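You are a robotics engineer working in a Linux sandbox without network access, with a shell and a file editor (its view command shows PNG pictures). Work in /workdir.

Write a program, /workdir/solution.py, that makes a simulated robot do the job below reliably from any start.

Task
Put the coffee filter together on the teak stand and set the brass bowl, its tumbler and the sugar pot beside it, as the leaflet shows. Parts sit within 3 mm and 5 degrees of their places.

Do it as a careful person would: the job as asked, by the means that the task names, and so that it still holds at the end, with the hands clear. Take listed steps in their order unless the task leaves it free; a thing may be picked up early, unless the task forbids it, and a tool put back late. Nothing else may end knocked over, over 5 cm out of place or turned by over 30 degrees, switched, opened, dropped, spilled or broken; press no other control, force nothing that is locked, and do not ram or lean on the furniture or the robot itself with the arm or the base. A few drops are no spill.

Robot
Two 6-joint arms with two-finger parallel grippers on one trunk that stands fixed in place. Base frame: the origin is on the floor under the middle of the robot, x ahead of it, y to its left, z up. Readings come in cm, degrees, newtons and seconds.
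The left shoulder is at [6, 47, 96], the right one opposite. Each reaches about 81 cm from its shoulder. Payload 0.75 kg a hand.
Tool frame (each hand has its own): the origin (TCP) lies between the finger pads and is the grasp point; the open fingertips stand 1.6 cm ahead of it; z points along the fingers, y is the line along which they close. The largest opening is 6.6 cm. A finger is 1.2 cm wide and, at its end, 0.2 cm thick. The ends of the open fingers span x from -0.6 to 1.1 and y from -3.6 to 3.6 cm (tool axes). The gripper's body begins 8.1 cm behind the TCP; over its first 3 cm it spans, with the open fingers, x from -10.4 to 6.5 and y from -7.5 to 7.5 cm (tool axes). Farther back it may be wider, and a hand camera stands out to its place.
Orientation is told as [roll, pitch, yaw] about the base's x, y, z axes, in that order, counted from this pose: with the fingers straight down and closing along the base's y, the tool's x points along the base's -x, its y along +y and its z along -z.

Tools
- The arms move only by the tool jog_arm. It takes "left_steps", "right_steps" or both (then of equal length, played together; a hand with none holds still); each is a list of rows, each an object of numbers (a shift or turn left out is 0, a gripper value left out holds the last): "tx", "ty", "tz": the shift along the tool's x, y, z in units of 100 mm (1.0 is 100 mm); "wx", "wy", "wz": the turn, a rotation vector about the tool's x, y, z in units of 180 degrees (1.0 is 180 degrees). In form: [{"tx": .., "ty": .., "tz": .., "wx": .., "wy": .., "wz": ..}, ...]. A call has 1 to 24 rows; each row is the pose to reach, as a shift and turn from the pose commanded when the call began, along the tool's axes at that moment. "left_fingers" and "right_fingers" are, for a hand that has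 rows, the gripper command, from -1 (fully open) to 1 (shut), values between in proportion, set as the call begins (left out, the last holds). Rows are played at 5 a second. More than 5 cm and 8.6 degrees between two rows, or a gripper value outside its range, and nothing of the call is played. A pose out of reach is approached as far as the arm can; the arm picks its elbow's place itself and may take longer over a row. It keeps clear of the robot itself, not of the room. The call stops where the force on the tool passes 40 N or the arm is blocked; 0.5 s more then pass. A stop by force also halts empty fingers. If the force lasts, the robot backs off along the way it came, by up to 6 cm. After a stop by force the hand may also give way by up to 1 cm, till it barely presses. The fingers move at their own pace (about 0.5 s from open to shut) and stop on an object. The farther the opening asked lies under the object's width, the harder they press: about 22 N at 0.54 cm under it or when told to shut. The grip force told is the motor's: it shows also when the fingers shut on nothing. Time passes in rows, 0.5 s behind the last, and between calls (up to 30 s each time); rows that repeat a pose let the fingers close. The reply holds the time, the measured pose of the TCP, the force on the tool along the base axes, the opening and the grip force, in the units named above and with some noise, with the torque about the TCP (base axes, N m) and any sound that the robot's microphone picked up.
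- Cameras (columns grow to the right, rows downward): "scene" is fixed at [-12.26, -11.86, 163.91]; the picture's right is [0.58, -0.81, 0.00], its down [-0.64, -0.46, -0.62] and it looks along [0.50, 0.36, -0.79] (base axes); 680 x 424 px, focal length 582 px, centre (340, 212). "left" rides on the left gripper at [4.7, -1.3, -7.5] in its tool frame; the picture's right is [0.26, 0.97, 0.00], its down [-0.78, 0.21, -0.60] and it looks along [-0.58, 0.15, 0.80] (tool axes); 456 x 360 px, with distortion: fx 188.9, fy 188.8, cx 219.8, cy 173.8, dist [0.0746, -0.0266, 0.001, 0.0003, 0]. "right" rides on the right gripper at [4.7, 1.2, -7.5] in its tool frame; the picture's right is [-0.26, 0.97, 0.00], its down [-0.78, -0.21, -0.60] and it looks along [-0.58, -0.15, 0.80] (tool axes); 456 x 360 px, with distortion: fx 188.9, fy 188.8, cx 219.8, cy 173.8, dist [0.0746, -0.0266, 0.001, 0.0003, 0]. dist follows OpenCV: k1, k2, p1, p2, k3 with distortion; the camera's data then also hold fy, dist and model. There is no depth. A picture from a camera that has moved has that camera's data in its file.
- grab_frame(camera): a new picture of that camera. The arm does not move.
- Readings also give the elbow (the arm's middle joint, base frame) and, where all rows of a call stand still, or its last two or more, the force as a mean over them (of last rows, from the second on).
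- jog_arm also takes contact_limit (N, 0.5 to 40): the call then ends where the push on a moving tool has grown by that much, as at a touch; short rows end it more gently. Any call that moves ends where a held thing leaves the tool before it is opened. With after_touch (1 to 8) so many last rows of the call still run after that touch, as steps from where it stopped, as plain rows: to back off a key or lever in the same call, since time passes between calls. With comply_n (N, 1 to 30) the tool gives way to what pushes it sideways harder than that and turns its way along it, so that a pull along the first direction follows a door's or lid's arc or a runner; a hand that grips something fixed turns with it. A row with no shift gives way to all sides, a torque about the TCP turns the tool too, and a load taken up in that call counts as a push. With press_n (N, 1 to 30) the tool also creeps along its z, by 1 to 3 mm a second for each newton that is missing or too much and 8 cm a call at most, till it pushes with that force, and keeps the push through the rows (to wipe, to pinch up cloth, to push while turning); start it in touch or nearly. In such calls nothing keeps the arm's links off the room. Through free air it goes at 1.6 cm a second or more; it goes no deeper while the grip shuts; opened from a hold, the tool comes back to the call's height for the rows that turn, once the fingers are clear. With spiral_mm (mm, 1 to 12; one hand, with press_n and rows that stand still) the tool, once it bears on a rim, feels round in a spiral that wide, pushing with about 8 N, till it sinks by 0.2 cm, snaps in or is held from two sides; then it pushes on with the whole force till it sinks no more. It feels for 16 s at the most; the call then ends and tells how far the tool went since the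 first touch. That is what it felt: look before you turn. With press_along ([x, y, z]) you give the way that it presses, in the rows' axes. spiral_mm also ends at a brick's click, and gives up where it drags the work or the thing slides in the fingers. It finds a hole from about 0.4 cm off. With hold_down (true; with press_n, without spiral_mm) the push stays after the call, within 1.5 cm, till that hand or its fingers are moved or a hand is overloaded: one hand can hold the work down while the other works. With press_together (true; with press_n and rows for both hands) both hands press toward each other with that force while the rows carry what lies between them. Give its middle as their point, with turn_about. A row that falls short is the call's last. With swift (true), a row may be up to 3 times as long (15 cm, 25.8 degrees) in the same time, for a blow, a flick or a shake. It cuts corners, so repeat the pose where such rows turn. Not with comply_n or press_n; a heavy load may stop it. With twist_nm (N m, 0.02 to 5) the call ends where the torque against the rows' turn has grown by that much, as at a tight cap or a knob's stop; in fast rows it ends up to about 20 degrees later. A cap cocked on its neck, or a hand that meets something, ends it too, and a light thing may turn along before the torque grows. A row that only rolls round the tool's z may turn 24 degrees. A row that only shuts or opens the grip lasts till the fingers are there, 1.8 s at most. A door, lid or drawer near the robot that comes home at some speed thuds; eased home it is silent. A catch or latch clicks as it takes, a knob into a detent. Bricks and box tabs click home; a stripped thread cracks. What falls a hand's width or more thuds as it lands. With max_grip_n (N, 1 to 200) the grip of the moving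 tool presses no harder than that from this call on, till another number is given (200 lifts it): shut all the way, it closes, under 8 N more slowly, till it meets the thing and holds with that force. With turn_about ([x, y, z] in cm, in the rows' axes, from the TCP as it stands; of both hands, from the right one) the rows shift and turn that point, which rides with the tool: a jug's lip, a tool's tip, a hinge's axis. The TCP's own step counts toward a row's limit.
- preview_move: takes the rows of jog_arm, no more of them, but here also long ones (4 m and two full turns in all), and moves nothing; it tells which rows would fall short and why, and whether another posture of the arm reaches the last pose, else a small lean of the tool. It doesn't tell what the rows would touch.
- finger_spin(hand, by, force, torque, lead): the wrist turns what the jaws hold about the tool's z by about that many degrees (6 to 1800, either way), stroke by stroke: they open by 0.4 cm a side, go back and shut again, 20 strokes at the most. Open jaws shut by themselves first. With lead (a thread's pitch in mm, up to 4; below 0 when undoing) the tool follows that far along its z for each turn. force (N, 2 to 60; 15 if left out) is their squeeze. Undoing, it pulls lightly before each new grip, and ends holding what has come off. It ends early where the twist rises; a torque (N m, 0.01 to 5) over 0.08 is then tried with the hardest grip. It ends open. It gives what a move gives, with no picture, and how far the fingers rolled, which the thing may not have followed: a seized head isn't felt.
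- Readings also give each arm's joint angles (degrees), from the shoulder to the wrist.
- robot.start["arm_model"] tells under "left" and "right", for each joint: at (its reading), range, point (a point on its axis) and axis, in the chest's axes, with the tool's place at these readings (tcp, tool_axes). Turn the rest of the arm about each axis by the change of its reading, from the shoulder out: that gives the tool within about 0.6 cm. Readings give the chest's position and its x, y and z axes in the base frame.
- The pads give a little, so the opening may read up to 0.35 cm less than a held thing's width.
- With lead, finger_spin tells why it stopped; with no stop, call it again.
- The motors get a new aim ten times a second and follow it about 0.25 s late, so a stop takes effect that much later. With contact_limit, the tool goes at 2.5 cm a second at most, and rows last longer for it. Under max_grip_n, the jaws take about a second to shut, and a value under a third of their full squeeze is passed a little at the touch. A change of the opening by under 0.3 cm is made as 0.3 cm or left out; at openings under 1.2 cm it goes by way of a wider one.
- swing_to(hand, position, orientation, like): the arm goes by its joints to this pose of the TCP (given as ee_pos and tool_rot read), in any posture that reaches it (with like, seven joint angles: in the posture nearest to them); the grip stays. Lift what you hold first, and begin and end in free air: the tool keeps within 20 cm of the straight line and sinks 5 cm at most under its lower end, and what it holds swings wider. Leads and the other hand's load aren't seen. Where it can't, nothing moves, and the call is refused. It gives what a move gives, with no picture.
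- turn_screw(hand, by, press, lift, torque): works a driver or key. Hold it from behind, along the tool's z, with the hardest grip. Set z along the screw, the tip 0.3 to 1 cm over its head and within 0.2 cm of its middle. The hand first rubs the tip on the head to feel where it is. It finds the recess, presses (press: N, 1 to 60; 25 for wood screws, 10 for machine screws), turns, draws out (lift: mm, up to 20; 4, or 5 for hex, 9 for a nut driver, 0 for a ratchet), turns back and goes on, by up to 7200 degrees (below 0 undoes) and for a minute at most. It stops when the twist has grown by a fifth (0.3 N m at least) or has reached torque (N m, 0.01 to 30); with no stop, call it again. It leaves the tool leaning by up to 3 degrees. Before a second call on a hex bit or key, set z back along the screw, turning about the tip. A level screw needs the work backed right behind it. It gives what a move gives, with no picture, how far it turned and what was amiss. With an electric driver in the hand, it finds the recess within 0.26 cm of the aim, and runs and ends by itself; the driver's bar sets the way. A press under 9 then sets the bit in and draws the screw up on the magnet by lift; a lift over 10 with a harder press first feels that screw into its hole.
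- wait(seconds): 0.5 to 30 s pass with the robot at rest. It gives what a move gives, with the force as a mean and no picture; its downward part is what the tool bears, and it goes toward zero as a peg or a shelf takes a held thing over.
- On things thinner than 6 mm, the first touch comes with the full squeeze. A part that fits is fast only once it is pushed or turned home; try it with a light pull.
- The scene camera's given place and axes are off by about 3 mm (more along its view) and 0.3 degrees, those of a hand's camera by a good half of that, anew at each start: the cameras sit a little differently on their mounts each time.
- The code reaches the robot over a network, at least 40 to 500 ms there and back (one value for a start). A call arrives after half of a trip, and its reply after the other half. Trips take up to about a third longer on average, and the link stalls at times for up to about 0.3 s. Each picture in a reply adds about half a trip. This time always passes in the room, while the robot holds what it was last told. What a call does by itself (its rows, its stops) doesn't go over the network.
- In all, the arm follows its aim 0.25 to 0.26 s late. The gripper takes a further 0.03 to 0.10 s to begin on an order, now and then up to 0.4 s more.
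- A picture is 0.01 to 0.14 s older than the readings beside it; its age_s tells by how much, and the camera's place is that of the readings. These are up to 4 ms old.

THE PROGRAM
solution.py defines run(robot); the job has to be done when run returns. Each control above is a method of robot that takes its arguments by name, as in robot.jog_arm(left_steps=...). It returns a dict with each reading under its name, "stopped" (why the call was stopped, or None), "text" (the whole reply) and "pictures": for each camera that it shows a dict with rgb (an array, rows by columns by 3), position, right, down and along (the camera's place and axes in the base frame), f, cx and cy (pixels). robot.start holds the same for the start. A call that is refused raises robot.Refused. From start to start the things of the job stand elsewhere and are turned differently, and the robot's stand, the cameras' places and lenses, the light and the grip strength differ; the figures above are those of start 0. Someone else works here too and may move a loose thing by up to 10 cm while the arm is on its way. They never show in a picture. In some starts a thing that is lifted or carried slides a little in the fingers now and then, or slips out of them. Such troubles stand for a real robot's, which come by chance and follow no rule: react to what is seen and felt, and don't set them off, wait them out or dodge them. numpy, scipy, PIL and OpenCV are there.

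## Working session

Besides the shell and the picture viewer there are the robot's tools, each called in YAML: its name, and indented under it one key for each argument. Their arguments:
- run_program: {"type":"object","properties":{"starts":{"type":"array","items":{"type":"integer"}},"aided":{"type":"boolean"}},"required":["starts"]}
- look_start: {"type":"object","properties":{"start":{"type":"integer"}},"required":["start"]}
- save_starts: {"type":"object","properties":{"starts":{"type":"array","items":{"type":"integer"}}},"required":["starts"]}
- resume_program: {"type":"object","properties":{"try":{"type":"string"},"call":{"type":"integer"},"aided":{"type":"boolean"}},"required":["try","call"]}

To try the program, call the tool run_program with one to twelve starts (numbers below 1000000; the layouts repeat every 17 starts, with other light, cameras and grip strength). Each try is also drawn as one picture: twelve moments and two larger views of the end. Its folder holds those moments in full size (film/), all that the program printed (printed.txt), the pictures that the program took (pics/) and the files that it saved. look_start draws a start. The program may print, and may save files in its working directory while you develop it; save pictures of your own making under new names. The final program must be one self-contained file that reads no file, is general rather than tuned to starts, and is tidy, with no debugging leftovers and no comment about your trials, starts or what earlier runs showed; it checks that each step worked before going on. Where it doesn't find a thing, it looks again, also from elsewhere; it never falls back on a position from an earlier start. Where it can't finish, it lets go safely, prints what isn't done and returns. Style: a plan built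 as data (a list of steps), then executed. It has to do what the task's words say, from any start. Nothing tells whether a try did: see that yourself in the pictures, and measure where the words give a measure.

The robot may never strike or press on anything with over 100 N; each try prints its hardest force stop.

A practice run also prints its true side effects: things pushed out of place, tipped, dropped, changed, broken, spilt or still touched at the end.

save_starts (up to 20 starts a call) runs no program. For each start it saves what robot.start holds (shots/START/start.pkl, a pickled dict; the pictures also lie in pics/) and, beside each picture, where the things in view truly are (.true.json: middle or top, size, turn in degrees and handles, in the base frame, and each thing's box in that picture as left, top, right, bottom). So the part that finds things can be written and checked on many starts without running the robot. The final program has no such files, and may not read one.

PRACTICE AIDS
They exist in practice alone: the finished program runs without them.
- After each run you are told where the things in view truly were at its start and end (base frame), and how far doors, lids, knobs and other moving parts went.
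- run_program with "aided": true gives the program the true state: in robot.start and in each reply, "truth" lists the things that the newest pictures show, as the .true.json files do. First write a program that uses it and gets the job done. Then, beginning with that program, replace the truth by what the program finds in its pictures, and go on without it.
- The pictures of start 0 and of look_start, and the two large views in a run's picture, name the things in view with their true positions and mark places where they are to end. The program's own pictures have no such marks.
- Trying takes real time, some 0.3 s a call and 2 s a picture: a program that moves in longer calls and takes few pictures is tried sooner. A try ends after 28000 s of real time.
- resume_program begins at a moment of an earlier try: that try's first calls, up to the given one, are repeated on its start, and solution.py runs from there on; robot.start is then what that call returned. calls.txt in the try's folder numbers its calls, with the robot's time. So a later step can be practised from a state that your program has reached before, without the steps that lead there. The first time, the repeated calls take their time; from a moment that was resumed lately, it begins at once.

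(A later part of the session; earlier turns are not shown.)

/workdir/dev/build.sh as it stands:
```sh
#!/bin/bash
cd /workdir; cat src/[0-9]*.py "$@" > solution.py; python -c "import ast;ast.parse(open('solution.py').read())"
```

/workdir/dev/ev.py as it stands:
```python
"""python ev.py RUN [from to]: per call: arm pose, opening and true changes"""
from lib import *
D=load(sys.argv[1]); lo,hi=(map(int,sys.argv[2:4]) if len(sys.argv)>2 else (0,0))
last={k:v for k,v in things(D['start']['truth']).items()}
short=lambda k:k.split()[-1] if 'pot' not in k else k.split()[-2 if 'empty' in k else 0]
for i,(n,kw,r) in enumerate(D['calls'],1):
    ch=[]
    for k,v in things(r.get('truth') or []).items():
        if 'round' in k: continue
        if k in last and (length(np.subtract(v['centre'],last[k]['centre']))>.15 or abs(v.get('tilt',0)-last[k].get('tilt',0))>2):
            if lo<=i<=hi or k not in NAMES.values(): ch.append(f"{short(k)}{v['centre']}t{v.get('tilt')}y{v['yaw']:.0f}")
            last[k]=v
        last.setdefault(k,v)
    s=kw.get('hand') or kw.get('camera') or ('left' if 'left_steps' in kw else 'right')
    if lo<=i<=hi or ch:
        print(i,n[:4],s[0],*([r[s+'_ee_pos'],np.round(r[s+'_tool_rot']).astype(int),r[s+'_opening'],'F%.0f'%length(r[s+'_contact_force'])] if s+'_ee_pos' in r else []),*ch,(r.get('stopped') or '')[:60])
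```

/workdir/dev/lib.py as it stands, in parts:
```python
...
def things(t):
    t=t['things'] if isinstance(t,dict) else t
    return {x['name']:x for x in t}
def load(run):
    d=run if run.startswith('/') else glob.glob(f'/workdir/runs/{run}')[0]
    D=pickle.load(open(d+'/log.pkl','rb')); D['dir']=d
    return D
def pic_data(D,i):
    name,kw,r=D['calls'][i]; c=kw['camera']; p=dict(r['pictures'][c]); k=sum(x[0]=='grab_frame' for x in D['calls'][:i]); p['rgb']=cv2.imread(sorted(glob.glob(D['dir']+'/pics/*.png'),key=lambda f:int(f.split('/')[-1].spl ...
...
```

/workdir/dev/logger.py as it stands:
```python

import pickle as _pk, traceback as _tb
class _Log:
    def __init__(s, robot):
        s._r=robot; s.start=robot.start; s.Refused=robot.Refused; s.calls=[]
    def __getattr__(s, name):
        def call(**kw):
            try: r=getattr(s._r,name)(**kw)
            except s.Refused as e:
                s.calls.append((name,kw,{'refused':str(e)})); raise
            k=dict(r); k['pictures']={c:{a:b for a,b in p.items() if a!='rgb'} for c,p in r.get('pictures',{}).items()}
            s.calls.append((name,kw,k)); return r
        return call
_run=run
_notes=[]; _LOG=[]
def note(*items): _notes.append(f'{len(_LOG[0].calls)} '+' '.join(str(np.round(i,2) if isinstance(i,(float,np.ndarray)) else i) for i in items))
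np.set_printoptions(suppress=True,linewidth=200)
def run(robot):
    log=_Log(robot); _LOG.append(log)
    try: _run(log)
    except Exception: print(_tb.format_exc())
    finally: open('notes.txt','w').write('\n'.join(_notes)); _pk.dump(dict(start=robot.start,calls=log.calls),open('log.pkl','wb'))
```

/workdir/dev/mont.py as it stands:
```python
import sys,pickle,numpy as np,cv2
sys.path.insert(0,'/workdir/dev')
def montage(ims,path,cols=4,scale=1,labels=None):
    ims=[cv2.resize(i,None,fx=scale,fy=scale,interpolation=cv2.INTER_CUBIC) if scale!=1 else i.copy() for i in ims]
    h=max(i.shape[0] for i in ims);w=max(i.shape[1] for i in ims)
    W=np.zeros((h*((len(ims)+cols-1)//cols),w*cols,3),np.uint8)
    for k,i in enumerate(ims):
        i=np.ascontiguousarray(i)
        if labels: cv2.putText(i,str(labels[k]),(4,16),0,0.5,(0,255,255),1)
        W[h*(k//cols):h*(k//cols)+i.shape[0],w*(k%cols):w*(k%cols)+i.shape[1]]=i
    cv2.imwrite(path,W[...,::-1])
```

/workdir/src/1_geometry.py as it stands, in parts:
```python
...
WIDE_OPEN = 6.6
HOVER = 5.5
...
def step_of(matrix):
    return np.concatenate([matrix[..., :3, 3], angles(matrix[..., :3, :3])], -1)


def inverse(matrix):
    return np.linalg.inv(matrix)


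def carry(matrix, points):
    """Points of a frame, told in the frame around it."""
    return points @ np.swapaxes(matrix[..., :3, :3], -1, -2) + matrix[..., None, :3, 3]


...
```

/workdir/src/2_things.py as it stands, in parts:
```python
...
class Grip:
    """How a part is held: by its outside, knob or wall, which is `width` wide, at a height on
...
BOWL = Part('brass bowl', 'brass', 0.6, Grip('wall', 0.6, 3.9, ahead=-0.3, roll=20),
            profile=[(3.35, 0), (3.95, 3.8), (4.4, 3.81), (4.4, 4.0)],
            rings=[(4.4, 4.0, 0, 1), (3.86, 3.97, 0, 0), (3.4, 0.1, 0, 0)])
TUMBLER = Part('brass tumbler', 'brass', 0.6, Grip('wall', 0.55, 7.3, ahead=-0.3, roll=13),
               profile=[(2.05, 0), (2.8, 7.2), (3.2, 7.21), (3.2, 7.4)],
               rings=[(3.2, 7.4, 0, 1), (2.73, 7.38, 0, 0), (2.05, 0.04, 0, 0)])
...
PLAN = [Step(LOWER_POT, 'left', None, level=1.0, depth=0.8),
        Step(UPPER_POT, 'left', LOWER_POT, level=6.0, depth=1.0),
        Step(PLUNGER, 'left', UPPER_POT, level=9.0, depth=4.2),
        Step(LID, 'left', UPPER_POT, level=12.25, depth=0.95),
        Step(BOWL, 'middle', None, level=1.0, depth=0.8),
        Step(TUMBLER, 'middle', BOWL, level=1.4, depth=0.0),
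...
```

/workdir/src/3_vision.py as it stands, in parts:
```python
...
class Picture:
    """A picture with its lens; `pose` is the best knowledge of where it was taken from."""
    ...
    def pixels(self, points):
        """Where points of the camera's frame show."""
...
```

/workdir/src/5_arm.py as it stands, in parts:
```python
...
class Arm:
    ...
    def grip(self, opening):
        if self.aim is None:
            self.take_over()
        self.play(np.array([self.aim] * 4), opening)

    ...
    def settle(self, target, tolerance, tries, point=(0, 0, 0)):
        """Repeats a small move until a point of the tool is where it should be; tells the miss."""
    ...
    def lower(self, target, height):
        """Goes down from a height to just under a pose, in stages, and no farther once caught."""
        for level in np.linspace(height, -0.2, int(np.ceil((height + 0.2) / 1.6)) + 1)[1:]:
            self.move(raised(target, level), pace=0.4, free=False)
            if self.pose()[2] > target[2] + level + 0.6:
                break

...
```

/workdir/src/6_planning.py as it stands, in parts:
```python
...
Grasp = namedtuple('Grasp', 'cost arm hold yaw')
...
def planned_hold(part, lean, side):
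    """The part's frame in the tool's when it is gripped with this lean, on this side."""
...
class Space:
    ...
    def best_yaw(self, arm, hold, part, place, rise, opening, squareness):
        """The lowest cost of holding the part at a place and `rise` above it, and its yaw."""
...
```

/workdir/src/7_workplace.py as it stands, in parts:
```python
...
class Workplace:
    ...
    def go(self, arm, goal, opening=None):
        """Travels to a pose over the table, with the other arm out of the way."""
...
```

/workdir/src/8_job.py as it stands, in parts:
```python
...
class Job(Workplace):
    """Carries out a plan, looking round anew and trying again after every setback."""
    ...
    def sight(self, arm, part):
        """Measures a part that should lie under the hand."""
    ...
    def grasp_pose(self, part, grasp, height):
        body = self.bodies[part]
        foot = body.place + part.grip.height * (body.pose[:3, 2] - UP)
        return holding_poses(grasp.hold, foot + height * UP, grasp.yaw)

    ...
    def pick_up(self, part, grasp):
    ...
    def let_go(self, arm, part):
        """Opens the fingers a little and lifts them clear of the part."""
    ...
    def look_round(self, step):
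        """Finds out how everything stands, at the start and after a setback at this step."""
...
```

```bash
cd /workdir/dev; export OMP_NUM_THREADS=1 OPENBLAS_NUM_THREADS=1; python ev.py 016_start111 84 89; python ev.py 015_start11 197 202; python ev.py 011_start6 75 79; python ev.py 016_start110 155 162;  python ev.py 016_start109 130 136
python - <<'E'
from lib import *
for run,c,s in (('016_start111',87,'left'),('015_start11',200,'right'),('011_start6',78,'right')):
    D=load(run); n,kw,r=D['calls'][c-1]
    print(run, r['text'][:700].replace('\n',' | '))
    k=[x for x in kw if x.endswith('steps')][0]
    print([tuple(np.round([x['tx']*10,x['ty']*10,x['tz']*10],1)) for x in kw[k]][:10], D['calls'][c-2][2]['clock'], r['clock'])
E
```

```text
84 jog_ l [30.79, 32.79, 81.82] [  2 -30  50] 5.68 F8 
85 jog_ l [30.73, 32.68, 83.75] [  1 -30  50] 5.68 F7 upper[30.5, 31.6, 81.6]t0y30 
86 grab l 
87 jog_ l [31.06, 32.33, 91.05] [  2 -29  48] 0.0 F2 upper[35.4, 26.8, 78.9]t90y89 stopped in row 8 (left hand): the held thing left the tool; 
88 swin l [31.04, 32.3, 90.96] [  2 -29  48] 0.0 F3 upper[35.5, 31.2, 78.9]t90y89 
89 jog_ l [30.92, 32.37, 90.8] [  2 -29  48] 6.58 F2 upper[35.5, 32.3, 78.9]t90y89 
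197 jog_ r [45.02, -15.96, 79.2] [  1 -21  -4] 5.01 F2 
198 jog_ r [44.92, -16.08, 81.08] [  1 -21  -4] 5.01 F7 sugar[44.9, -16.5, 80.0]t0y-171 
199 grab r 
200 jog_ r [54.72, -7.59, 83.55] [  0 -21   5] 0.0 F12 sugar[45.8, -12.1, 78.6]t90y-91 stopped in row 9 (right hand): the held thing left the tool;
201 swin r [54.57, -7.71, 82.82] [  0 -20   6] 0.0 F4 
202 jog_ r [54.41, -7.9, 82.43] [  0 -20   6] 6.23 F11 
75 jog_ l [32.43, 11.47, 80.38] [ -2 -13   1] 1.24 F5 
76 jog_ l [32.39, 11.6, 82.35] [ -2 -13   1] 1.24 F7 plunger[32.4, 11.2, 79.9]t0y-99 
77 grab l 
78 jog_ l [32.33, 11.6, 91.81] [ -2 -13   1] 0.0 F2 plunger[32.7, 11.2, 78.0]t0y-103 stopped in row 6 (left hand): the held thing left the tool; 
79 swin l [32.29, 11.66, 91.48] [ -2 -13   1] 0.0 F4 
155 jog_ l [33.59, -1.37, 82.98] [ 13  -9 -15] 0.55 F6 tumbler[33.8, 0.5, 79.7]t2y-84 
156 jog_ l [33.57, -1.35, 84.47] [ 13  -9 -15] 0.54 F7 tumbler[33.8, 0.5, 81.2]t1y-84 
157 grab l 
158 jog_ l [44.93, 10.44, 90.17] [ 13  -9 -17] 0.14 F12 bowl[45.6, 12.4, 79.0]t0y-63 tumbler[44.0, 7.7, 84.8]t73y-53 
159 jog_ l [44.89, 10.51, 90.21] [ 14  -9 -17] 2.44 F3 tumbler[41.7, 2.1, 81.5]t0y-80 
160 jog_ l [44.82, 10.5, 92.75] [ 14  -8 -17] 2.44 F5 
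161 jog_ l [45.18, 13.87, 100.7] [0 2 3] 6.6 F18 
162 grab l 
130 jog_ r [43.6, -21.58, 79.75] [ 21   5 -35] 0.52 F2 bowl[45.6, -18.3, 78.1]t1y-93 
131 jog_ r [43.35, -21.76, 81.46] [ 20   5 -35] 0.52 F8 bowl[45.4, -18.5, 79.7]t1y-93 
132 grab r 
133 jog_ r [45.4, -1.89, 85.64] [ 21   5 -31] 0.36 F16 lower[45.7, 25.6, 80.0]t0y141 upper[45.8, 25.6, 85.6]t0y-129 plunger[45.7, 25.5, 87.0]t0y15 lid[45.7, 25.6, 89.6]t0y-77 bowl[46.0, -0.7, 80.2]t51y-75 stand[45.9, 16.0, 76.9]t0y-89 leaflet[39.1, 50.9, 89.3]t0y-89 
134 grab r 
135 jog_ r [44.86, -20.67, 85.3] [ 25   4 -36] 0.18 F38 bowl[44.1, -20.4, 79.7]t75y-54 
136 jog_ r [45.12, -20.5, 85.36] [ 26   3 -35] 0.18 F2 bowl[44.5, -20.2, 79.7]t74y-54 stopped in row 13 (right hand): the force on the tool passed
016_start111 clock: 186.5 | left_ee_pos: [31.06, 32.33, 91.05] | left_tool_rot: [1.7, -28.7, 48.1] | left_contact_force: [1.8, -0.8, 0.7] | left_wrist_torque: [0.09, 0.09, 0.04] | left_opening: 0.0 | left_grip_force: 24.3 | left_joint angles: [49.3, -1.9, 0.0, 127.8, -31.7, 63.9, 114.5] | left_elbow: [9.2, 43.22, 126.22] | right_ee_pos: [25.02, -42.23, 109.89] | right_tool_rot: [3.6, -1.5, -4.3] | right_contact_force: [1.2, -0.4, 0.9] | right_wrist_torque: [-0.01, -0.05, 0.01] | right_opening: 6.61 | right_grip_force: 0.1 | right_joint angles: [10.9, -31.8, 0.0, 111.9, 3.2, 97.6, 15.6] | right_elbow: [-4.59, -48.99, 124.61] | left joints allow a turn about the tool's z of: [290.0, -60.0] | chest position: [0.01, 0.01, 96.01] | chest axes: [[Traceback (most recent call last):
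  File "<stdin>", line 6, in <module>
KeyError: 'clock'
```

View /workdir/runs/016_start111/film.png

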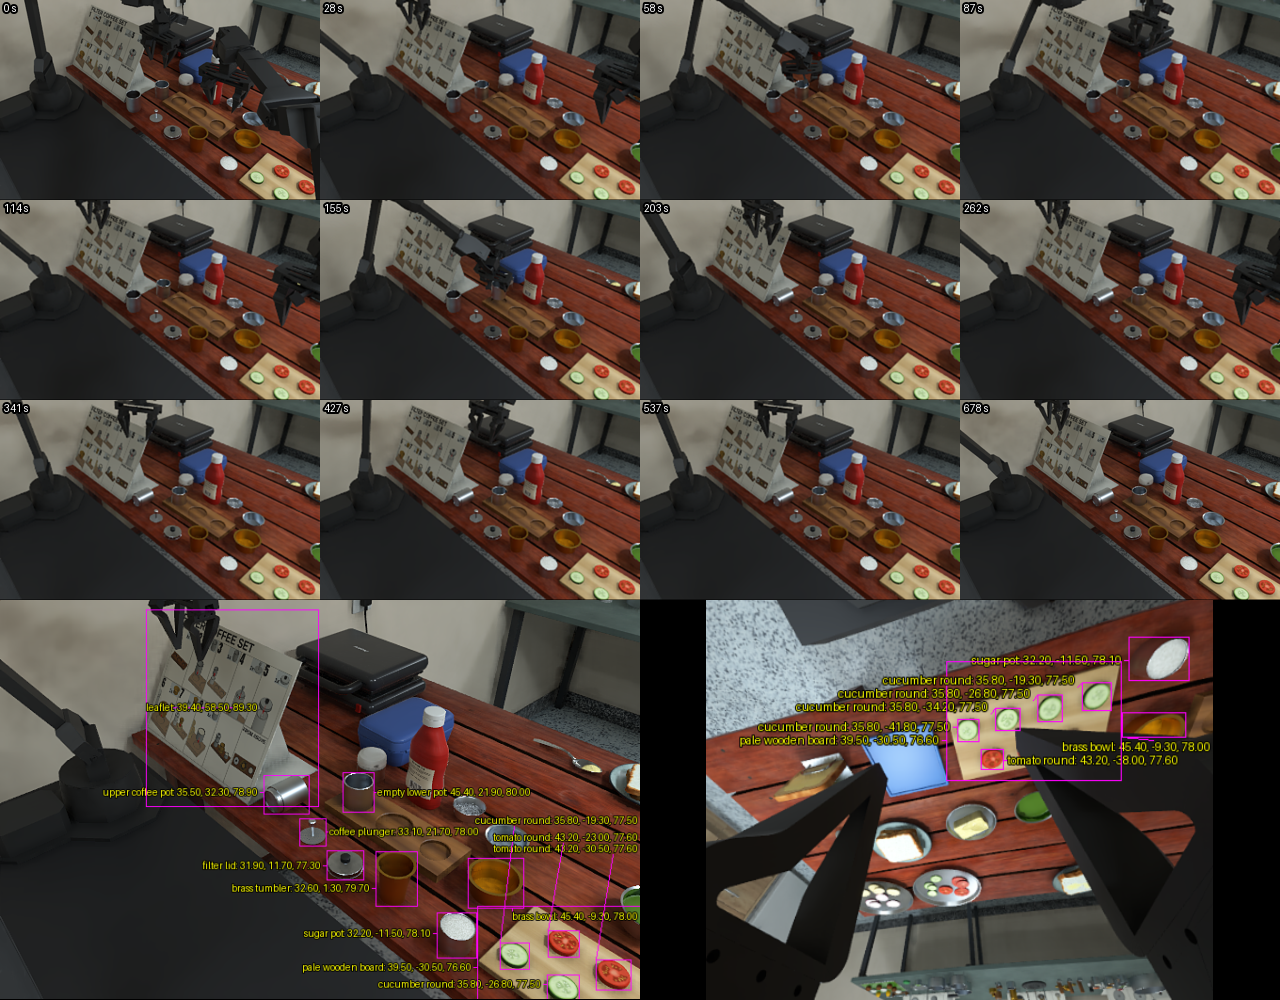

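```bash
cd /workdir/dev; export OMP_NUM_THREADS=1 OPENBLAS_NUM_THREADS=1; python ev.py 016_start111 90 125 | grep grab | head -10;  python ev.py 015_start11 203 240 | grep grab | head -10; grep -h load ../runs/016_start10[1-8]/notes.txt | awk '{print $2, $3}' | tr '/' ' ' | python -c "
import sys,collections,numpy as np
d=collections.defaultdict(list)
for l in sys.stdin:
    p=l.split()
    try: d[p[0]].append((float(p[1]),int(p[2])))
    except Exception as e: pass
for k,v in d.items(): print(k,len(v),np.percentile(v,[0,10,50,90],axis=0).T.round(2).tolist())
"; grep load ../runs/016_start101/notes.txt | head -30; python - <<'E'
from lib import *
D=load('016_start111'); print(things(D['calls'][88][2]['truth'])['upper coffee pot']); print(D['start']['arm_model']['left']['range'])
E
```

```text
92 grab l 
97 grab r 
99 grab r 
104 grab l 
106 grab l 
108 grab l 
110 grab l 
115 grab r 
117 grab r 
123 grab l 
205 grab r 
207 grab r 
209 grab r 
214 grab l 
216 grab l 
218 grab l 
220 grab l 
225 grab r 
227 grab r 
230 grab r 
lower 34 [[0.55, 0.6, 0.68, 0.72], [174.0, 175.0, 176.0, 176.0]]
upper 32 [[0.58, 0.63, 0.73, 0.76], [144.0, 144.0, 144.0, 144.0]]
plung 32 [[0.61, 0.65, 0.76, 0.79], [27.0, 31.1, 68.0, 74.0]]
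lid 32 [[0.63, 0.69, 0.73, 0.78], [78.0, 80.1, 85.0, 87.0]]
brass 74 [[0.52, 0.6, 0.7, 0.79], [86.0, 90.0, 115.5, 162.0]]
sugar 32 [[0.51, 0.54, 0.61, 0.77], [94.0, 94.0, 95.0, 96.0]]
load lower 0.63/176 teak  0.00/0 [53.74 22.28 77.47] 1.18 [2.51 0.07 4.12] 5.7
load lower 0.68/176 teak  0.61/80 [55.41 11.87 80.28] 0.48 [2.51 0.05 4.13] 5.7
load lower 0.71/176 teak  0.61/81 [55.42 11.79 78.24] 0.21 [2.52 0.04 4.13] 5.7
load lower 0.69/176 teak  0.53/87 [55.84 11.72 77.39] 0.95 [2.51 0.05 4.14] 5.7
load lower 0.68/176 teak  0.61/86 [55.5  11.88 77.9 ] 0.29 [2.51 0.04 4.14] 5.7
load lower 0.59/176 teak  0.58/86 [55.57 11.84 76.99] 0.8 [2.44 0.04 4.19] 5.7
load upper 0.64/144 teak  0.72/45 [44.25 20.7  78.04] 0.7 [2.25 0.06 5.5 ] 5.64
load upper 0.69/144 teak  0.66/69 lower 0.61/65 [55.24 11.75 85.79] 0.33 [2.3  0.03 5.49] 5.64
load upper 0.70/144 teak  0.67/75 lower 0.71/35 [55.26 11.8  83.31] 0.22 [2.29 0.03 5.49] 5.64
load upper 0.72/144 teak  0.67/79 lower 0.35/38 [55.38 11.79 81.87] 0.25 [2.28 0.04 5.5 ] 5.64
load plung 0.74/69 teak  0.60/41 [45.59 12.65 77.98] 1.02 [1.17 0.01 3.77] 1.24
load plung 0.76/70 teak  0.76/215 upper 0.80/70 [55.26 11.7  92.41] 0.11 [ 1.25 -0.02  3.68] 1.24
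load plung 0.79/69 teak  0.75/214 upper 0.80/70 [55.45 11.78 89.47] 0.39 [ 1.2  -0.01  3.73] 1.24
load plung 0.78/31 teak  0.74/222 upper 0.59/56 [55.21 11.78 85.17] 0.11 [ 1.23 -0.02  3.66] 1.24
load lid 0.79/85 teak  0.00/0 [40.26  2.96 77.91] 0.5 [ 0.82 -0.01  3.26] 1.64
load lid 0.75/85 teak  0.71/88 upper 0.53/39 [55.26 11.73 92.14] 0.26 [ 0.82 -0.02  3.25] 1.64
load lid 0.72/85 teak  0.67/88 upper 0.00/0 [55.3  11.84 89.53] 0.18 [ 0.81 -0.02  3.25] 1.64
load lid 0.72/84 teak  0.68/94 upper 0.23/85 [55.28 11.77 88.24] 0.32 [ 0.83 -0.02  3.23] 1.64
load brass 0.64/152 teak  0.53/23 [ 55.57 -18.14  77.54] 1.86 [1.57 2.52 4.43] 0.53
load brass 0.69/152 teak  0.73/113 [55.61  2.02 80.66] 0.48 [1.56 2.51 4.43] 0.53
load brass 0.71/152 teak  0.72/91 [55.57  2.38 78.62] 0.2 [1.57 2.48 4.41] 0.53
load brass 0.70/155 teak  0.65/71 [55.4   2.39 77.08] 0.2 [1.59 2.47 4.4 ] 0.53
load brass 0.80/125 teak  0.00/0 [42.41 -9.68 77.92] 2.64 [ 2.28 -0.68  7.34] 0.56
load brass 0.79/125 teak  0.61/73 brass 0.67/106 [55.53  2.22 83.36] 0.09 [ 2.29 -0.67  7.35] 0.56
load brass 0.81/102 teak  0.61/65 brass 0.75/99 [55.33  2.34 77.66] 0.56 [ 2.32 -0.65  7.33] 0.56
load brass 0.81/102 teak  0.60/65 brass 0.74/100 [55.63  2.29 77.42] 0.33 [ 2.31 -0.63  7.33] 0.56
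load brass 0.77/96 teak  0.64/66 [55.61  2.73 78.9 ] 0.25 [ 1.55 -0.99  7.24] 0.53
load brass 0.72/118 teak  0.66/73 brass 0.73/120 [55.35  2.48 83.04] 0.94 [ 1.52 -0.95  7.25] 0.5
load brass 0.77/97 teak  0.65/63 brass 0.71/94 [55.63  2.03 77.78] 0.51 [ 1.56 -0.97  7.25] 0.5
load brass 0.76/97 teak  0.63/60 brass 0.71/92 [55.6   2.06 77.35] 0.22 [ 1.56 -0.96  7.25] 0.5
{'name': 'upper coffee pot', 'centre': [35.5, 32.3, 78.9], 'size': [5.8, 5.8, 7.2], 'yaw': 89.0, 'tilt': 90, 'foot_top_z': [75.4, 82.5]}
[[-175.0, 175.0], [-104.0, 70.0], [0.0, 0.0], [2.0, 178.0], [-175.0, 175.0], [-105.0, 126.0], [-175.0, 175.0]]
```

```bash
cd /workdir/dev; export OMP_NUM_THREADS=1 OPENBLAS_NUM_THREADS=1; python - <<'E'
from lib import *
ims=[];labels=[]
for run,calls,name in (('016_start111',(92,104,106,108,110,99),'upper coffee pot'),('015_start11',(205,207,209,214,216,225),'sugar pot')):
    D=load(run)
    for c in calls:
        d=pic_data(D,c-1); p=Picture(d); t=things(D['calls'][c-1][2]['truth']).get(name)
        if t is None: continue
        u=p.pixels(carry(inverse(p.pose),np.array([t['centre']])))[0].round().astype(int)
        im=cv2.copyMakeBorder(d['rgb'],200,200,200,200,0)[u[1]+140:u[1]+260,u[0]+140:u[0]+260]
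        ims.append(cv2.resize(((im/255.)**.7*255).astype('uint8'),(300,300),interpolation=cv2.INTER_CUBIC)); labels.append(str(c))
montage(ims,'/workdir/pics/crop.png',cols=4,labels=labels)
E
```

```text
(no output)
```

View /workdir/pics/crop.png

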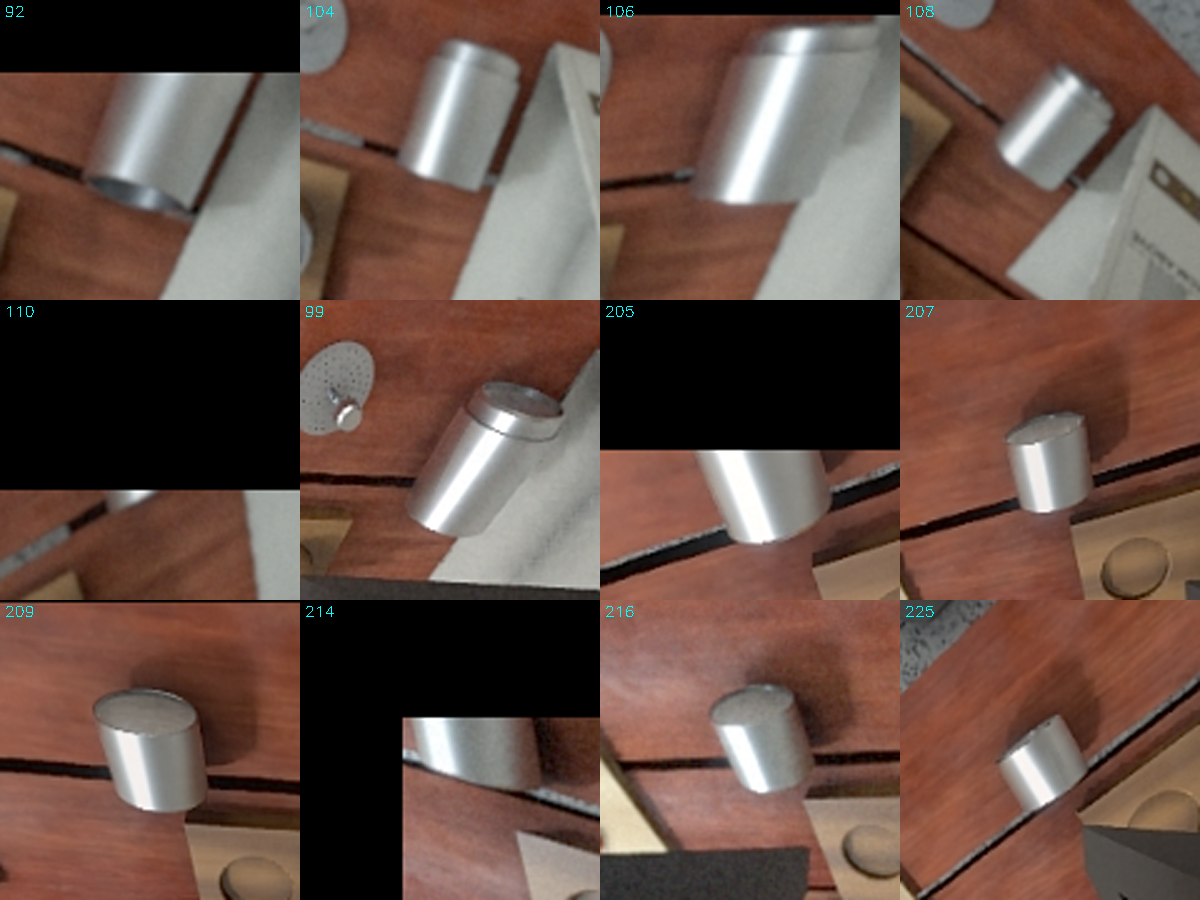

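```bash
cd /workdir/dev; grep -h "grasp brass" ../runs/016_start1*/notes.txt ../runs/015*/notes.txt | sed 's/  */ /g' | sort -k3,3 -k6,6 | cut -c1-90; cat ../runs/016_start106/printed.txt | tail -12; python ev.py 016_start106 | head -20
```

```text
grasp brass bowl 0.45 right [ 41.34 -23.45 79.62 20. 0. -23.29]
grasp brass bowl 0.46 right [ 44.35 -21.12 79.62 20. 0. -23.2 ]
grasp brass bowl 0.5 right [ 44.61 -22.09 79.62 20. 0. -24.36]
grasp brass bowl 0.53 right [ 44.86 -20.71 79.59 20. 5. -34.11]
grasp brass bowl 0.54 right [ 43.33 -22.11 79.62 20. 0. -23.45]
grasp brass bowl 0.76 right [ 56.64 -22.71 79.7 20. -15. -10.8 ]
grasp brass bowl 0.88 left [ 46.64 -2.37 79.67 20. -10. -97.84]
grasp brass bowl 0.89 left [ 45.97 -3.3 79.67 20. -10. -98.83]
grasp brass bowl 0.9 left [ 44.97 -2.61 79.67 20. -10. -99.11]
grasp brass bowl 0.9 left [ 45.64 -4.24 79.67 20. -10. -99.62]
grasp brass bowl 0.9 right [ 55.31 -22.32 79.7 20. -15. -20.15]
grasp brass bowl 0.94 left [ 46.04 -3.82 79.7 20. -15. -88.64]
grasp brass bowl 0.94 left [ 46.36 -3.69 79.67 20. -10. -88.44]
grasp brass bowl 0.96 left [ 46.64 -3.97 79.67 20. -10. -98.81]
grasp brass bowl 1.1 left [ 47.02 -2. 79.67 20. -10. -107.81]
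grasp brass bowl 1.17 left [ 41.32 -6.6 79.67 20. -10. -103.95]
grasp brass bowl 1.42 right [ 43.15 -11.1 79.73 20. -20. -34.27]
grasp brass tumbler 0.2 right [ 31.79 -10.54 83.01 13. 0. -3.13]
grasp brass tumbler 0.2 right [ 33.2 -11.49 83.01 13. 0. 5.17]
grasp brass tumbler 0.21 right [ 34.82 -10.5 83.01 13. 0. 4.24]
grasp brass tumbler 0.22 left [ 49.48 13.91 84.43 13. -5. -24.4 ]
grasp brass tumbler 0.23 left [ 32.38 -1.81 83.03 13. -5. -19.61]
grasp brass tumbler 0.23 right [ 28.94 -13.2 83.03 13. -5. -1.73]
grasp brass tumbler 0.27 left [ 42.84 9.92 84.41 13. 0. -22.32]
grasp brass tumbler 0.27 left [ 42.84 9.92 84.41 13. 0. -22.32]
grasp brass tumbler 0.27 left [ 42.84 9.92 84.41 13. 0. -22.32]
grasp brass tumbler 0.27 left [ 42.84 9.92 84.41 13. 0. -22.32]
grasp brass tumbler 0.27 left [ 42.84 9.92 84.41 13. 0. -22.32]
grasp brass tumbler 0.29 left [ 32.81 -1.84 83.06 13. -10. -19.25]
grasp brass tumbler 0.71 left [ 42.41 -7.46 83.09 -13. -15. 2.12]
grasp brass tumbler 0.76 left [ 53.94 4.53 84.46 -13. -10. 37.63]
grasp brass tumbler 0.85 left [ 46.1 -3.53 83.12 -13. -20. -3.59]
grasp brass tumbler 0.19 left [35.26 6.8 83.03 13. -5. -2.16]
grasp brass tumbler 0.18 left [36.3 6.8 83.03 13. -5. -1.2 ]
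grasp brass tumbler 0.18 left [36.32 7.14 83.03 13. -5. -0.96]
grasp brass tumbler 0.18 left [36.66 7.14 83.03 13. -5. -0.68]
grasp brass tumbler 0.18 left [37.01 7.14 83.03 13. -5. -0.36]
grasp brass tumbler 0.18 left [37.26 4.47 83.03 13. -5. -2. ]
grasp brass tumbler 0.17 left [37.29 5.13 83.03 13. -5. -1.52]
grasp brass tumbler 0.2 left [37.65 5.47 83.03 13. -5. -0.96]
All parts are in their places.
```

```bash
cd /workdir/dev; cp -r ../src src_v2; cat > x2.py <<'E'

def _truth(log,name):
    for n,k,r in reversed(log.calls):
        for t in r.get('truth') or []:
            if t['name']==name: return t
def _run(robot):
    job=Job(robot,PLAN); job.look_round(PLAN[0])
    for part,name,width,height,ahead,roll,lean in [(TUMBLER,'brass tumbler',.55,7.3,-1.5,11,0),(TUMBLER,'brass tumbler',.55,7.3,-2.3,10,0),(TUMBLER,'brass tumbler',.55,7.3,-3,9,0),(TUMBLER,'brass tumbler',.55,7.3,-2.3,10,-15),(BOWL,'brass bowl',.6,3.9,-1.0,17,0),(BOWL,'brass bowl',.6,3.9,-1.0,17,-15)]:
        part.grip=grip=Grip('wall',width,height,ahead=ahead,roll=roll); part.clearance=part.height-grip.height-grip.contact[2]+2.4
        arm=job.arms[1]; hold=planned_hold(part,lean,-1)
        cost,yaw=job.space.best_yaw(arm,hold,part,job.bodies[part].place,HOVER,grip.gape,.1); grasp=Grasp(cost,arm,hold,yaw)
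        try:
            job.go(arm,job.grasp_pose(part,grasp,HOVER+2),WIDE_OPEN); job.sight(arm,part)
            arm.settle(job.grasp_pose(part,grasp,part.clearance),.15,2); job.sight(arm,part)
            t0=_truth(robot,name); job.pick_up(part,grasp); t=_truth(robot,name)
            print(name,ahead,roll,lean,'open',arm.opening,t0['centre'],t['centre'],'tilt',t['tilt'],'hold change',step_of(inverse(hold)@arm.held.pose).round(2),len(robot.calls))
            arm.lower(job.origin,2); job.let_go(arm,part); job.sight(arm,part)
        except Trouble as e:
            print('trouble',e,arm.opening); job.let_go(arm,part)
E
./build.sh dev/logger.py dev/x2.py
```

```text
(no output)
```

run_program:
  starts: [4]
  aided: true

```text
start 4: the program ran to its end; ended at 197 s after 117 calls; force stops 0; side effects: none; picture: runs/017_start4/film.png
truly, at the start (base frame, cm): empty lower pot middle [45.0, 21.9, 79.0], turned -83.0 degrees; upper coffee pot middle [30.2, 22.6, 79.6], turned -13.0 degrees; coffee plunger middle [29.7, 12.5, 78.0], turned 10.0 degrees; filter lid middle [33.2, 1.2, 77.3], turned -85.0 degrees; brass bowl middle [45.0, -17.7, 78.0], turned -90.0 degrees; brass tumbler middle [33.6, -8.1, 79.7], turned -96.0 degrees; sugar pot middle [32.6, -18.4, 78.1], turned -46.0 degrees; tomato ketchup bottle flip lid middle [57.5, 5.0, 96.0], turned to -0.0 degrees (shut 0.0, open 150.0); teak coffee stand middle [45.5, 2.3, 76.9], turned -90.0 degrees; tomato ketchup bottle middle [57.5, 5.0, 85.8], turned 82.0 degrees; cucumber round middle [35.8, -29.3, 77.5], turned 52.0 degrees; dial middle [56.0, 18.0, 80.8], turned to 0.0 degrees (shut 0.0, open 355.0); kitchen timer middle [56.0, 18.0, 77.7], turned 90.0 degrees;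 cucumber round middle [35.8, -36.8, 77.5], turned 115.0 degrees; tomato round middle [43.2, -33.0, 77.6], turned 134.0 degrees; leaflet middle [39.6, 48.7, 89.3], turned -89.0 degrees
truly, at the end (base frame, cm): empty lower pot middle [45.0, 21.9, 79.0], turned -83.0 degrees; upper coffee pot middle [30.2, 22.6, 79.6], turned -13.0 degrees; coffee plunger middle [29.7, 12.5, 78.0], turned 10.0 degrees; filter lid middle [33.2, 1.2, 77.3], turned -85.0 degrees; brass bowl middle [45.3, -18.2, 78.0], turned -95.0 degrees; brass tumbler middle [34.5, -7.7, 79.7], turned -110.0 degrees; sugar pot middle [32.6, -18.4, 78.1], turned -46.0 degrees; cucumber round middle [35.8, -29.3, 77.5], turned 52.0 degrees; tomato round middle [43.2, -33.0, 77.6], turned 134.0 degrees; small steel dip bowl middle [56.2, -15.0, 77.8], turned 90.0 degrees; cucumber round middle [35.8, -36.8, 77.5], turned 115.0 degrees; tomato round middle [43.2, -40.5, 77.6], turned 6.0 degrees; pale wooden board middle [39.5, -40.5, 76.6], turned -90.0 degrees; teak coffee stand middle [45.5, 2.3, 76.9], turned -90.0 degrees; tiny steel salt bowl middle [59.8, -4.5, 77.4], turned 90.0 degrees; steel bowl of green chutney middle [57.2, -40.0, 78.2], turned 90.0 degrees
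truly, parts that move: tomato ketchup bottle flip lid turns from 0 (shut) to 150 (open) degrees: -0 at the start, -0 to -0 on the way, -0 at the end; dial turns from 0 (shut) to 355 (open) degrees: 0 at the start, 0 to 0 on the way, 0 at the end
brass tumbler -1.5 11 0 open 0.45 [33.6, -8.1, 79.7] [33.6, -8.3, 81.4] tilt 3 hold change [ 0.06  0.14  0.16  3.8   0.39 -0.31] 32
brass tumbler -2.3 10 0 open 0.42 [33.7, -7.9, 79.7] [33.8, -8.2, 81.6] tilt 4 hold change [-0.01  0.06  0.14  3.7   1.45  0.3 ] 48
brass tumbler -3 9 0 open 0.42 [33.7, -7.9, 79.7] [33.9, -8.2, 81.6] tilt 5 hold change [ 0.02  0.08  0.21  4.94  1.8  -0.57] 65
brass tumbler -2.3 10 -15 open 0.54 [34.0, -7.7, 79.7] [34.3, -7.9, 81.7] tilt 3 hold change [0.33 0.02 0.07 3.54 0.16 0.37] 80
brass bowl -1.0 17 0 open 0.48 [45.0, -17.7, 78.0] [44.9, -17.9, 80.0] tilt 4 hold change [ 0.02  0.03  0.21  4.    0.84 -0.43] 96
brass bowl -1.0 17 -15 open 0.48 [45.1, -17.9, 78.0] [45.1, -18.1, 80.1] tilt 3 hold change [ 0.16  0.01  0.27  3.63  1.38 -0.44] 112
```

```bash
cd /workdir/dev; export OMP_NUM_THREADS=1 OPENBLAS_NUM_THREADS=1; grep -n -B12 -A8 SETBACK ../runs/016_start101/notes.txt | cut -c1-130;  grep -n -B8 -A8 SETBACK ../runs/016_start102/notes.txt | cut -c1-130
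```

```text
66-grasp brass tumbler 0.71 left [ 42.41  -7.46  83.09 -13.   -15.     2.12]
67-sight brass tumbler teak  0.75/137 brass 0.82/175 [ 42.22 -10.16  76.  ] 0.27
68-sight brass tumbler teak  0.60/129 brass 0.80/158 [ 42.21 -10.19  76.  ] 0.03
69-at grasp 0.12
70-load brass 0.80/125 teak  0.00/0 [42.41 -9.68 77.92] 2.64 [ 2.28 -0.68  7.34] 0.56
71-load brass 0.79/125 teak  0.61/73 brass 0.67/106 [55.53  2.22 83.36] 0.09 [ 2.29 -0.67  7.35] 0.56
72-load brass 0.81/102 teak  0.61/65 brass 0.75/99 [55.33  2.34 77.66] 0.56 [ 2.32 -0.65  7.33] 0.56
73-load brass 0.81/102 teak  0.60/65 brass 0.74/100 [55.63  2.29 77.42] 0.33 [ 2.31 -0.63  7.33] 0.56
74-seat 0.06 [0. 0. 0.]
75-   off [0.09 0.1  0.02] 0.33
76-sight brass tumbler teak  0.62/69 brass 0.73/124 [55.7   2.36 77.39] 0.1
77-   off [ 0.13  0.17 -0.01] 0.09
78:SETBACK the brass tumbler does not sit right
79-inspect brass tumbler True 0.8541031
80-grasp brass tumbler 0.76 left [ 53.94   4.53  84.46 -13.   -10.    37.63]
81-sight brass tumbler teak  0.64/86 brass 0.77/154 [55.81  2.43 77.17] 0.68
82-sight brass tumbler teak  0.67/75 brass 0.75/137 [55.78  2.41 77.21] 0.05
83-   off [ 0.25  0.26 -0.19] 0.04
84-at grasp 0.09
85-load brass 0.77/96 teak  0.64/66 [55.61  2.73 78.9 ] 0.25 [ 1.55 -0.99  7.24] 0.53
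86-load brass 0.72/118 teak  0.66/73 brass 0.73/120 [55.35  2.48 83.04] 0.94 [ 1.52 -0.95  7.25] 0.5
66-load brass 0.68/113 teak  0.60/36 [36.79  9.69 77.76] 1.21 [1.03 0.81 7.55] 0.53
67-load brass 0.72/113 teak  0.71/162 brass 0.68/139 [50.53 17.01 83.59] 0.57 [1.01 0.74 7.52] 0.53
68-load brass 0.78/90 teak  0.56/118 brass 0.74/110 [50.58 17.03 77.76] 0.25 [1.04 0.74 7.52] 0.53
69-load brass 0.79/91 teak  0.58/114 brass 0.72/110 [50.69 17.02 77.41] 0.4 [1.04 0.73 7.52] 0.53
70-seat 0.04 [0. 0. 0.]
71-   off [ 0.15 -0.05  0.01] 0.4
72-sight brass tumbler teak  0.69/123 brass 0.75/119 [50.74 17.01 77.41] 0.05
73-   off [ 0.19 -0.06  0.01] 0.12
74:SETBACK the brass tumbler does not sit right
75-inspect brass tumbler True 0.9509985
76-grasp brass tumbler 0.22 left [ 49.48  13.91  84.43  13.    -5.   -24.4 ]
77-sight brass tumbler teak  0.73/134 brass 0.77/154 [50.72 16.97 77.42] 0.49
78-sight brass tumbler teak  0.69/115 brass 0.72/138 [50.7  17.   77.41] 0.04
79-   off [ 0.19 -0.04  0.01] 0.25
80-at grasp 0.07
81-load brass 0.79/90 teak  0.65/133 [50.7  17.01 79.24] 0.59 [0.97 0.96 7.34] 0.53
82-load brass 0.70/112 teak  0.72/163 brass 0.70/135 [50.57 17.05 83.46] 0.11 [0.96 0.95 7.36] 0.53
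```

```bash
cd /workdir/dev; export OMP_NUM_THREADS=1 OPENBLAS_NUM_THREADS=1; cat > tr.py <<'E'
"""python tr.py RUN from to NAME...: true centres per call"""
from lib import *
D=load(sys.argv[1]); lo,hi=map(int,sys.argv[2:4])
for i,(n,kw,r) in enumerate(D['calls'],1):
    if lo<=i<=hi:
        s=kw.get('hand') or kw.get('camera') or ('left' if 'left_steps' in kw else 'right'); t=things(r.get('truth') or [])
        print(i,n[:4],s[0],*([r[s+'_ee_pos'],r[s+'_opening']] if s+'_ee_pos' in r else []),*[f"{w}{v['centre']}t{v.get('tilt')}" for w in sys.argv[4:] for k,v in t.items() if w in k and 'steel' not in k and 'flip' not in k])
E
python rp.py 016_start101 -o -n | grep -A3 -B12 SETBACK | cut -c1-110 | head -5; python rp.py 016_start102 -o -n | grep SETBACK
```

```text
169 sight brass tumbler teak  0.75/137 brass 0.82/175 [ 42.22 -10.16  76.  ] 0.27
172 sight brass tumbler teak  0.60/129 brass 0.80/158 [ 42.21 -10.19  76.  ] 0.03
175 at grasp 0.12
178 load brass 0.80/125 teak  0.00/0 [42.41 -9.68 77.92] 2.64 [ 2.28 -0.68  7.34] 0.56
180 load brass 0.79/125 teak  0.61/73 brass 0.67/106 [55.53  2.22 83.36] 0.09 [ 2.29 -0.67  7.35] 0.56
170 SETBACK the brass tumbler does not sit right
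```

```bash
cd /workdir/dev; export OMP_NUM_THREADS=1 OPENBLAS_NUM_THREADS=1; python tr.py 016_start101 180 196 tumbler "brass bowl" stand | cut -c1-150; python tr.py 016_start102 160 171 tumbler "brass bowl" stand| cut -c1-150; python ev.py 016_start101 | head
```

```text
180 grab l tumbler[55.3, 2.4, 87.1]t0 brass bowl[55.5, 2.4, 79.0]t0 stand[55.4, 2.4, 76.9]t0
181 jog_ l [53.8, 4.83, 85.07] 0.56 tumbler[55.3, 2.4, 81.4]t0 brass bowl[55.5, 2.4, 79.0]t0 stand[55.4, 2.4, 76.9]t0
182 jog_ l [53.79, 4.98, 85.06] 0.56 tumbler[55.3, 2.5, 81.4]t1 brass bowl[55.5, 2.4, 79.0]t0 stand[55.4, 2.4, 76.9]t0
183 grab l tumbler[55.3, 2.5, 81.4]t1 brass bowl[55.5, 2.4, 79.0]t0 stand[55.4, 2.4, 76.9]t0
184 jog_ l [54.0, 4.78, 85.21] 0.56 tumbler[55.5, 2.3, 81.6]t0 brass bowl[55.5, 2.4, 79.0]t0 stand[55.4, 2.4, 76.9]t0
185 jog_ l [53.96, 4.94, 85.19] 0.56 tumbler[55.5, 2.5, 81.5]t1 brass bowl[55.5, 2.4, 79.0]t0 stand[55.4, 2.4, 76.9]t0
186 jog_ l [53.88, 4.86, 85.13] 0.56 tumbler[55.4, 2.4, 81.4]t0 brass bowl[55.5, 2.4, 79.0]t0 stand[55.4, 2.4, 76.9]t0
187 jog_ l [53.87, 4.91, 85.12] 0.56 tumbler[55.3, 2.5, 81.4]t0 brass bowl[55.5, 2.4, 79.0]t0 stand[55.4, 2.4, 76.9]t0
188 jog_ l [53.84, 5.03, 85.0] 0.56 tumbler[55.4, 2.6, 81.3]t1 brass bowl[55.5, 2.4, 79.0]t0 stand[55.4, 2.4, 76.9]t0
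189 jog_ l [53.96, 4.9, 85.19] 0.56 tumbler[55.5, 2.5, 81.5]t1 brass bowl[55.5, 2.4, 79.0]t0 stand[55.4, 2.4, 76.9]t0
190 jog_ l [54.0, 4.93, 84.81] 0.56 tumbler[55.5, 2.5, 81.1]t1 brass bowl[55.5, 2.4, 79.0]t0 stand[55.4, 2.4, 76.9]t0
191 grab l tumbler[55.5, 2.5, 81.1]t1 brass bowl[55.5, 2.4, 79.0]t0 stand[55.4, 2.4, 76.9]t0
192 jog_ l [53.98, 4.88, 84.77] 2.36 tumbler[55.6, 2.5, 81.1]t0 brass bowl[55.5, 2.4, 79.0]t0 stand[55.4, 2.4, 76.9]t0
193 jog_ l [53.98, 4.89, 87.39] 2.36 tumbler[55.6, 2.5, 81.1]t0 brass bowl[55.5, 2.4, 79.0]t0 stand[55.4, 2.4, 76.9]t0
194 grab l tumbler[55.6, 2.5, 81.1]t0 brass bowl[55.5, 2.4, 79.0]t0 stand[55.4, 2.4, 76.9]t0
195 jog_ l [54.01, 4.85, 87.53] 2.36 tumbler[55.6, 2.5, 81.1]t0 brass bowl[55.5, 2.4, 79.0]t0 stand[55.4, 2.4, 76.9]t0
196 jog_ l [53.96, 4.85, 89.99] 2.36 tumbler[55.6, 2.5, 81.1]t0 brass bowl[55.5, 2.4, 79.0]t0 stand[55.4, 2.4, 76.9]t0
160 jog_ l [49.7, 14.08, 85.24] 0.53 tumbler[50.6, 17.2, 81.5]t0 brass bowl[50.5, 17.2, 79.0]t0 stand[50.5, 17.3, 76.9]t0
161 grab l tumbler[50.6, 17.2, 81.5]t0 brass bowl[50.5, 17.2, 79.0]t0 stand[50.5, 17.3, 76.9]t0
162 jog_ l [49.66, 14.14, 85.17] 0.53 tumbler[50.6, 17.3, 81.4]t0 brass bowl[50.5, 17.2, 79.0]t0 stand[50.5, 17.3, 76.9]t0
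163 jog_ l [49.56, 14.19, 85.16] 0.53 tumbler[50.4, 17.3, 81.4]t0 brass bowl[50.5, 17.2, 79.0]t0 stand[50.5, 17.3, 76.9]t0
164 jog_ l [49.67, 14.05, 85.17] 0.53 tumbler[50.5, 17.2, 81.4]t0 brass bowl[50.5, 17.2, 79.0]t0 stand[50.5, 17.3, 76.9]t0
165 jog_ l [49.66, 14.07, 85.19] 0.53 tumbler[50.5, 17.2, 81.4]t0 brass bowl[50.5, 17.2, 79.0]t0 stand[50.5, 17.3, 76.9]t0
166 jog_ l [49.75, 14.04, 84.88] 0.53 tumbler[50.6, 17.2, 81.1]t1 brass bowl[50.5, 17.2, 79.0]t0 stand[50.5, 17.3, 76.9]t0
167 grab l tumbler[50.6, 17.2, 81.1]t1 brass bowl[50.5, 17.2, 79.0]t0 stand[50.5, 17.3, 76.9]t0
168 jog_ l [49.7, 14.09, 84.59] 2.42 tumbler[50.7, 17.2, 81.1]t0 brass bowl[50.5, 17.2, 79.0]t0 stand[50.5, 17.3, 76.9]t0
169 jog_ l [49.72, 14.12, 87.39] 2.42 tumbler[50.7, 17.2, 81.1]t0 brass bowl[50.5, 17.2, 79.0]t0 stand[50.5, 17.3, 76.9]t0
170 grab l tumbler[50.7, 17.2, 81.1]t0 brass bowl[50.5, 17.2, 79.0]t0 stand[50.5, 17.3, 76.9]t0
171 jog_ l [49.74, 14.08, 87.48] 2.42 tumbler[50.7, 17.2, 81.1]t0 brass bowl[50.5, 17.2, 79.0]t0 stand[50.5, 17.3, 76.9]t0
```

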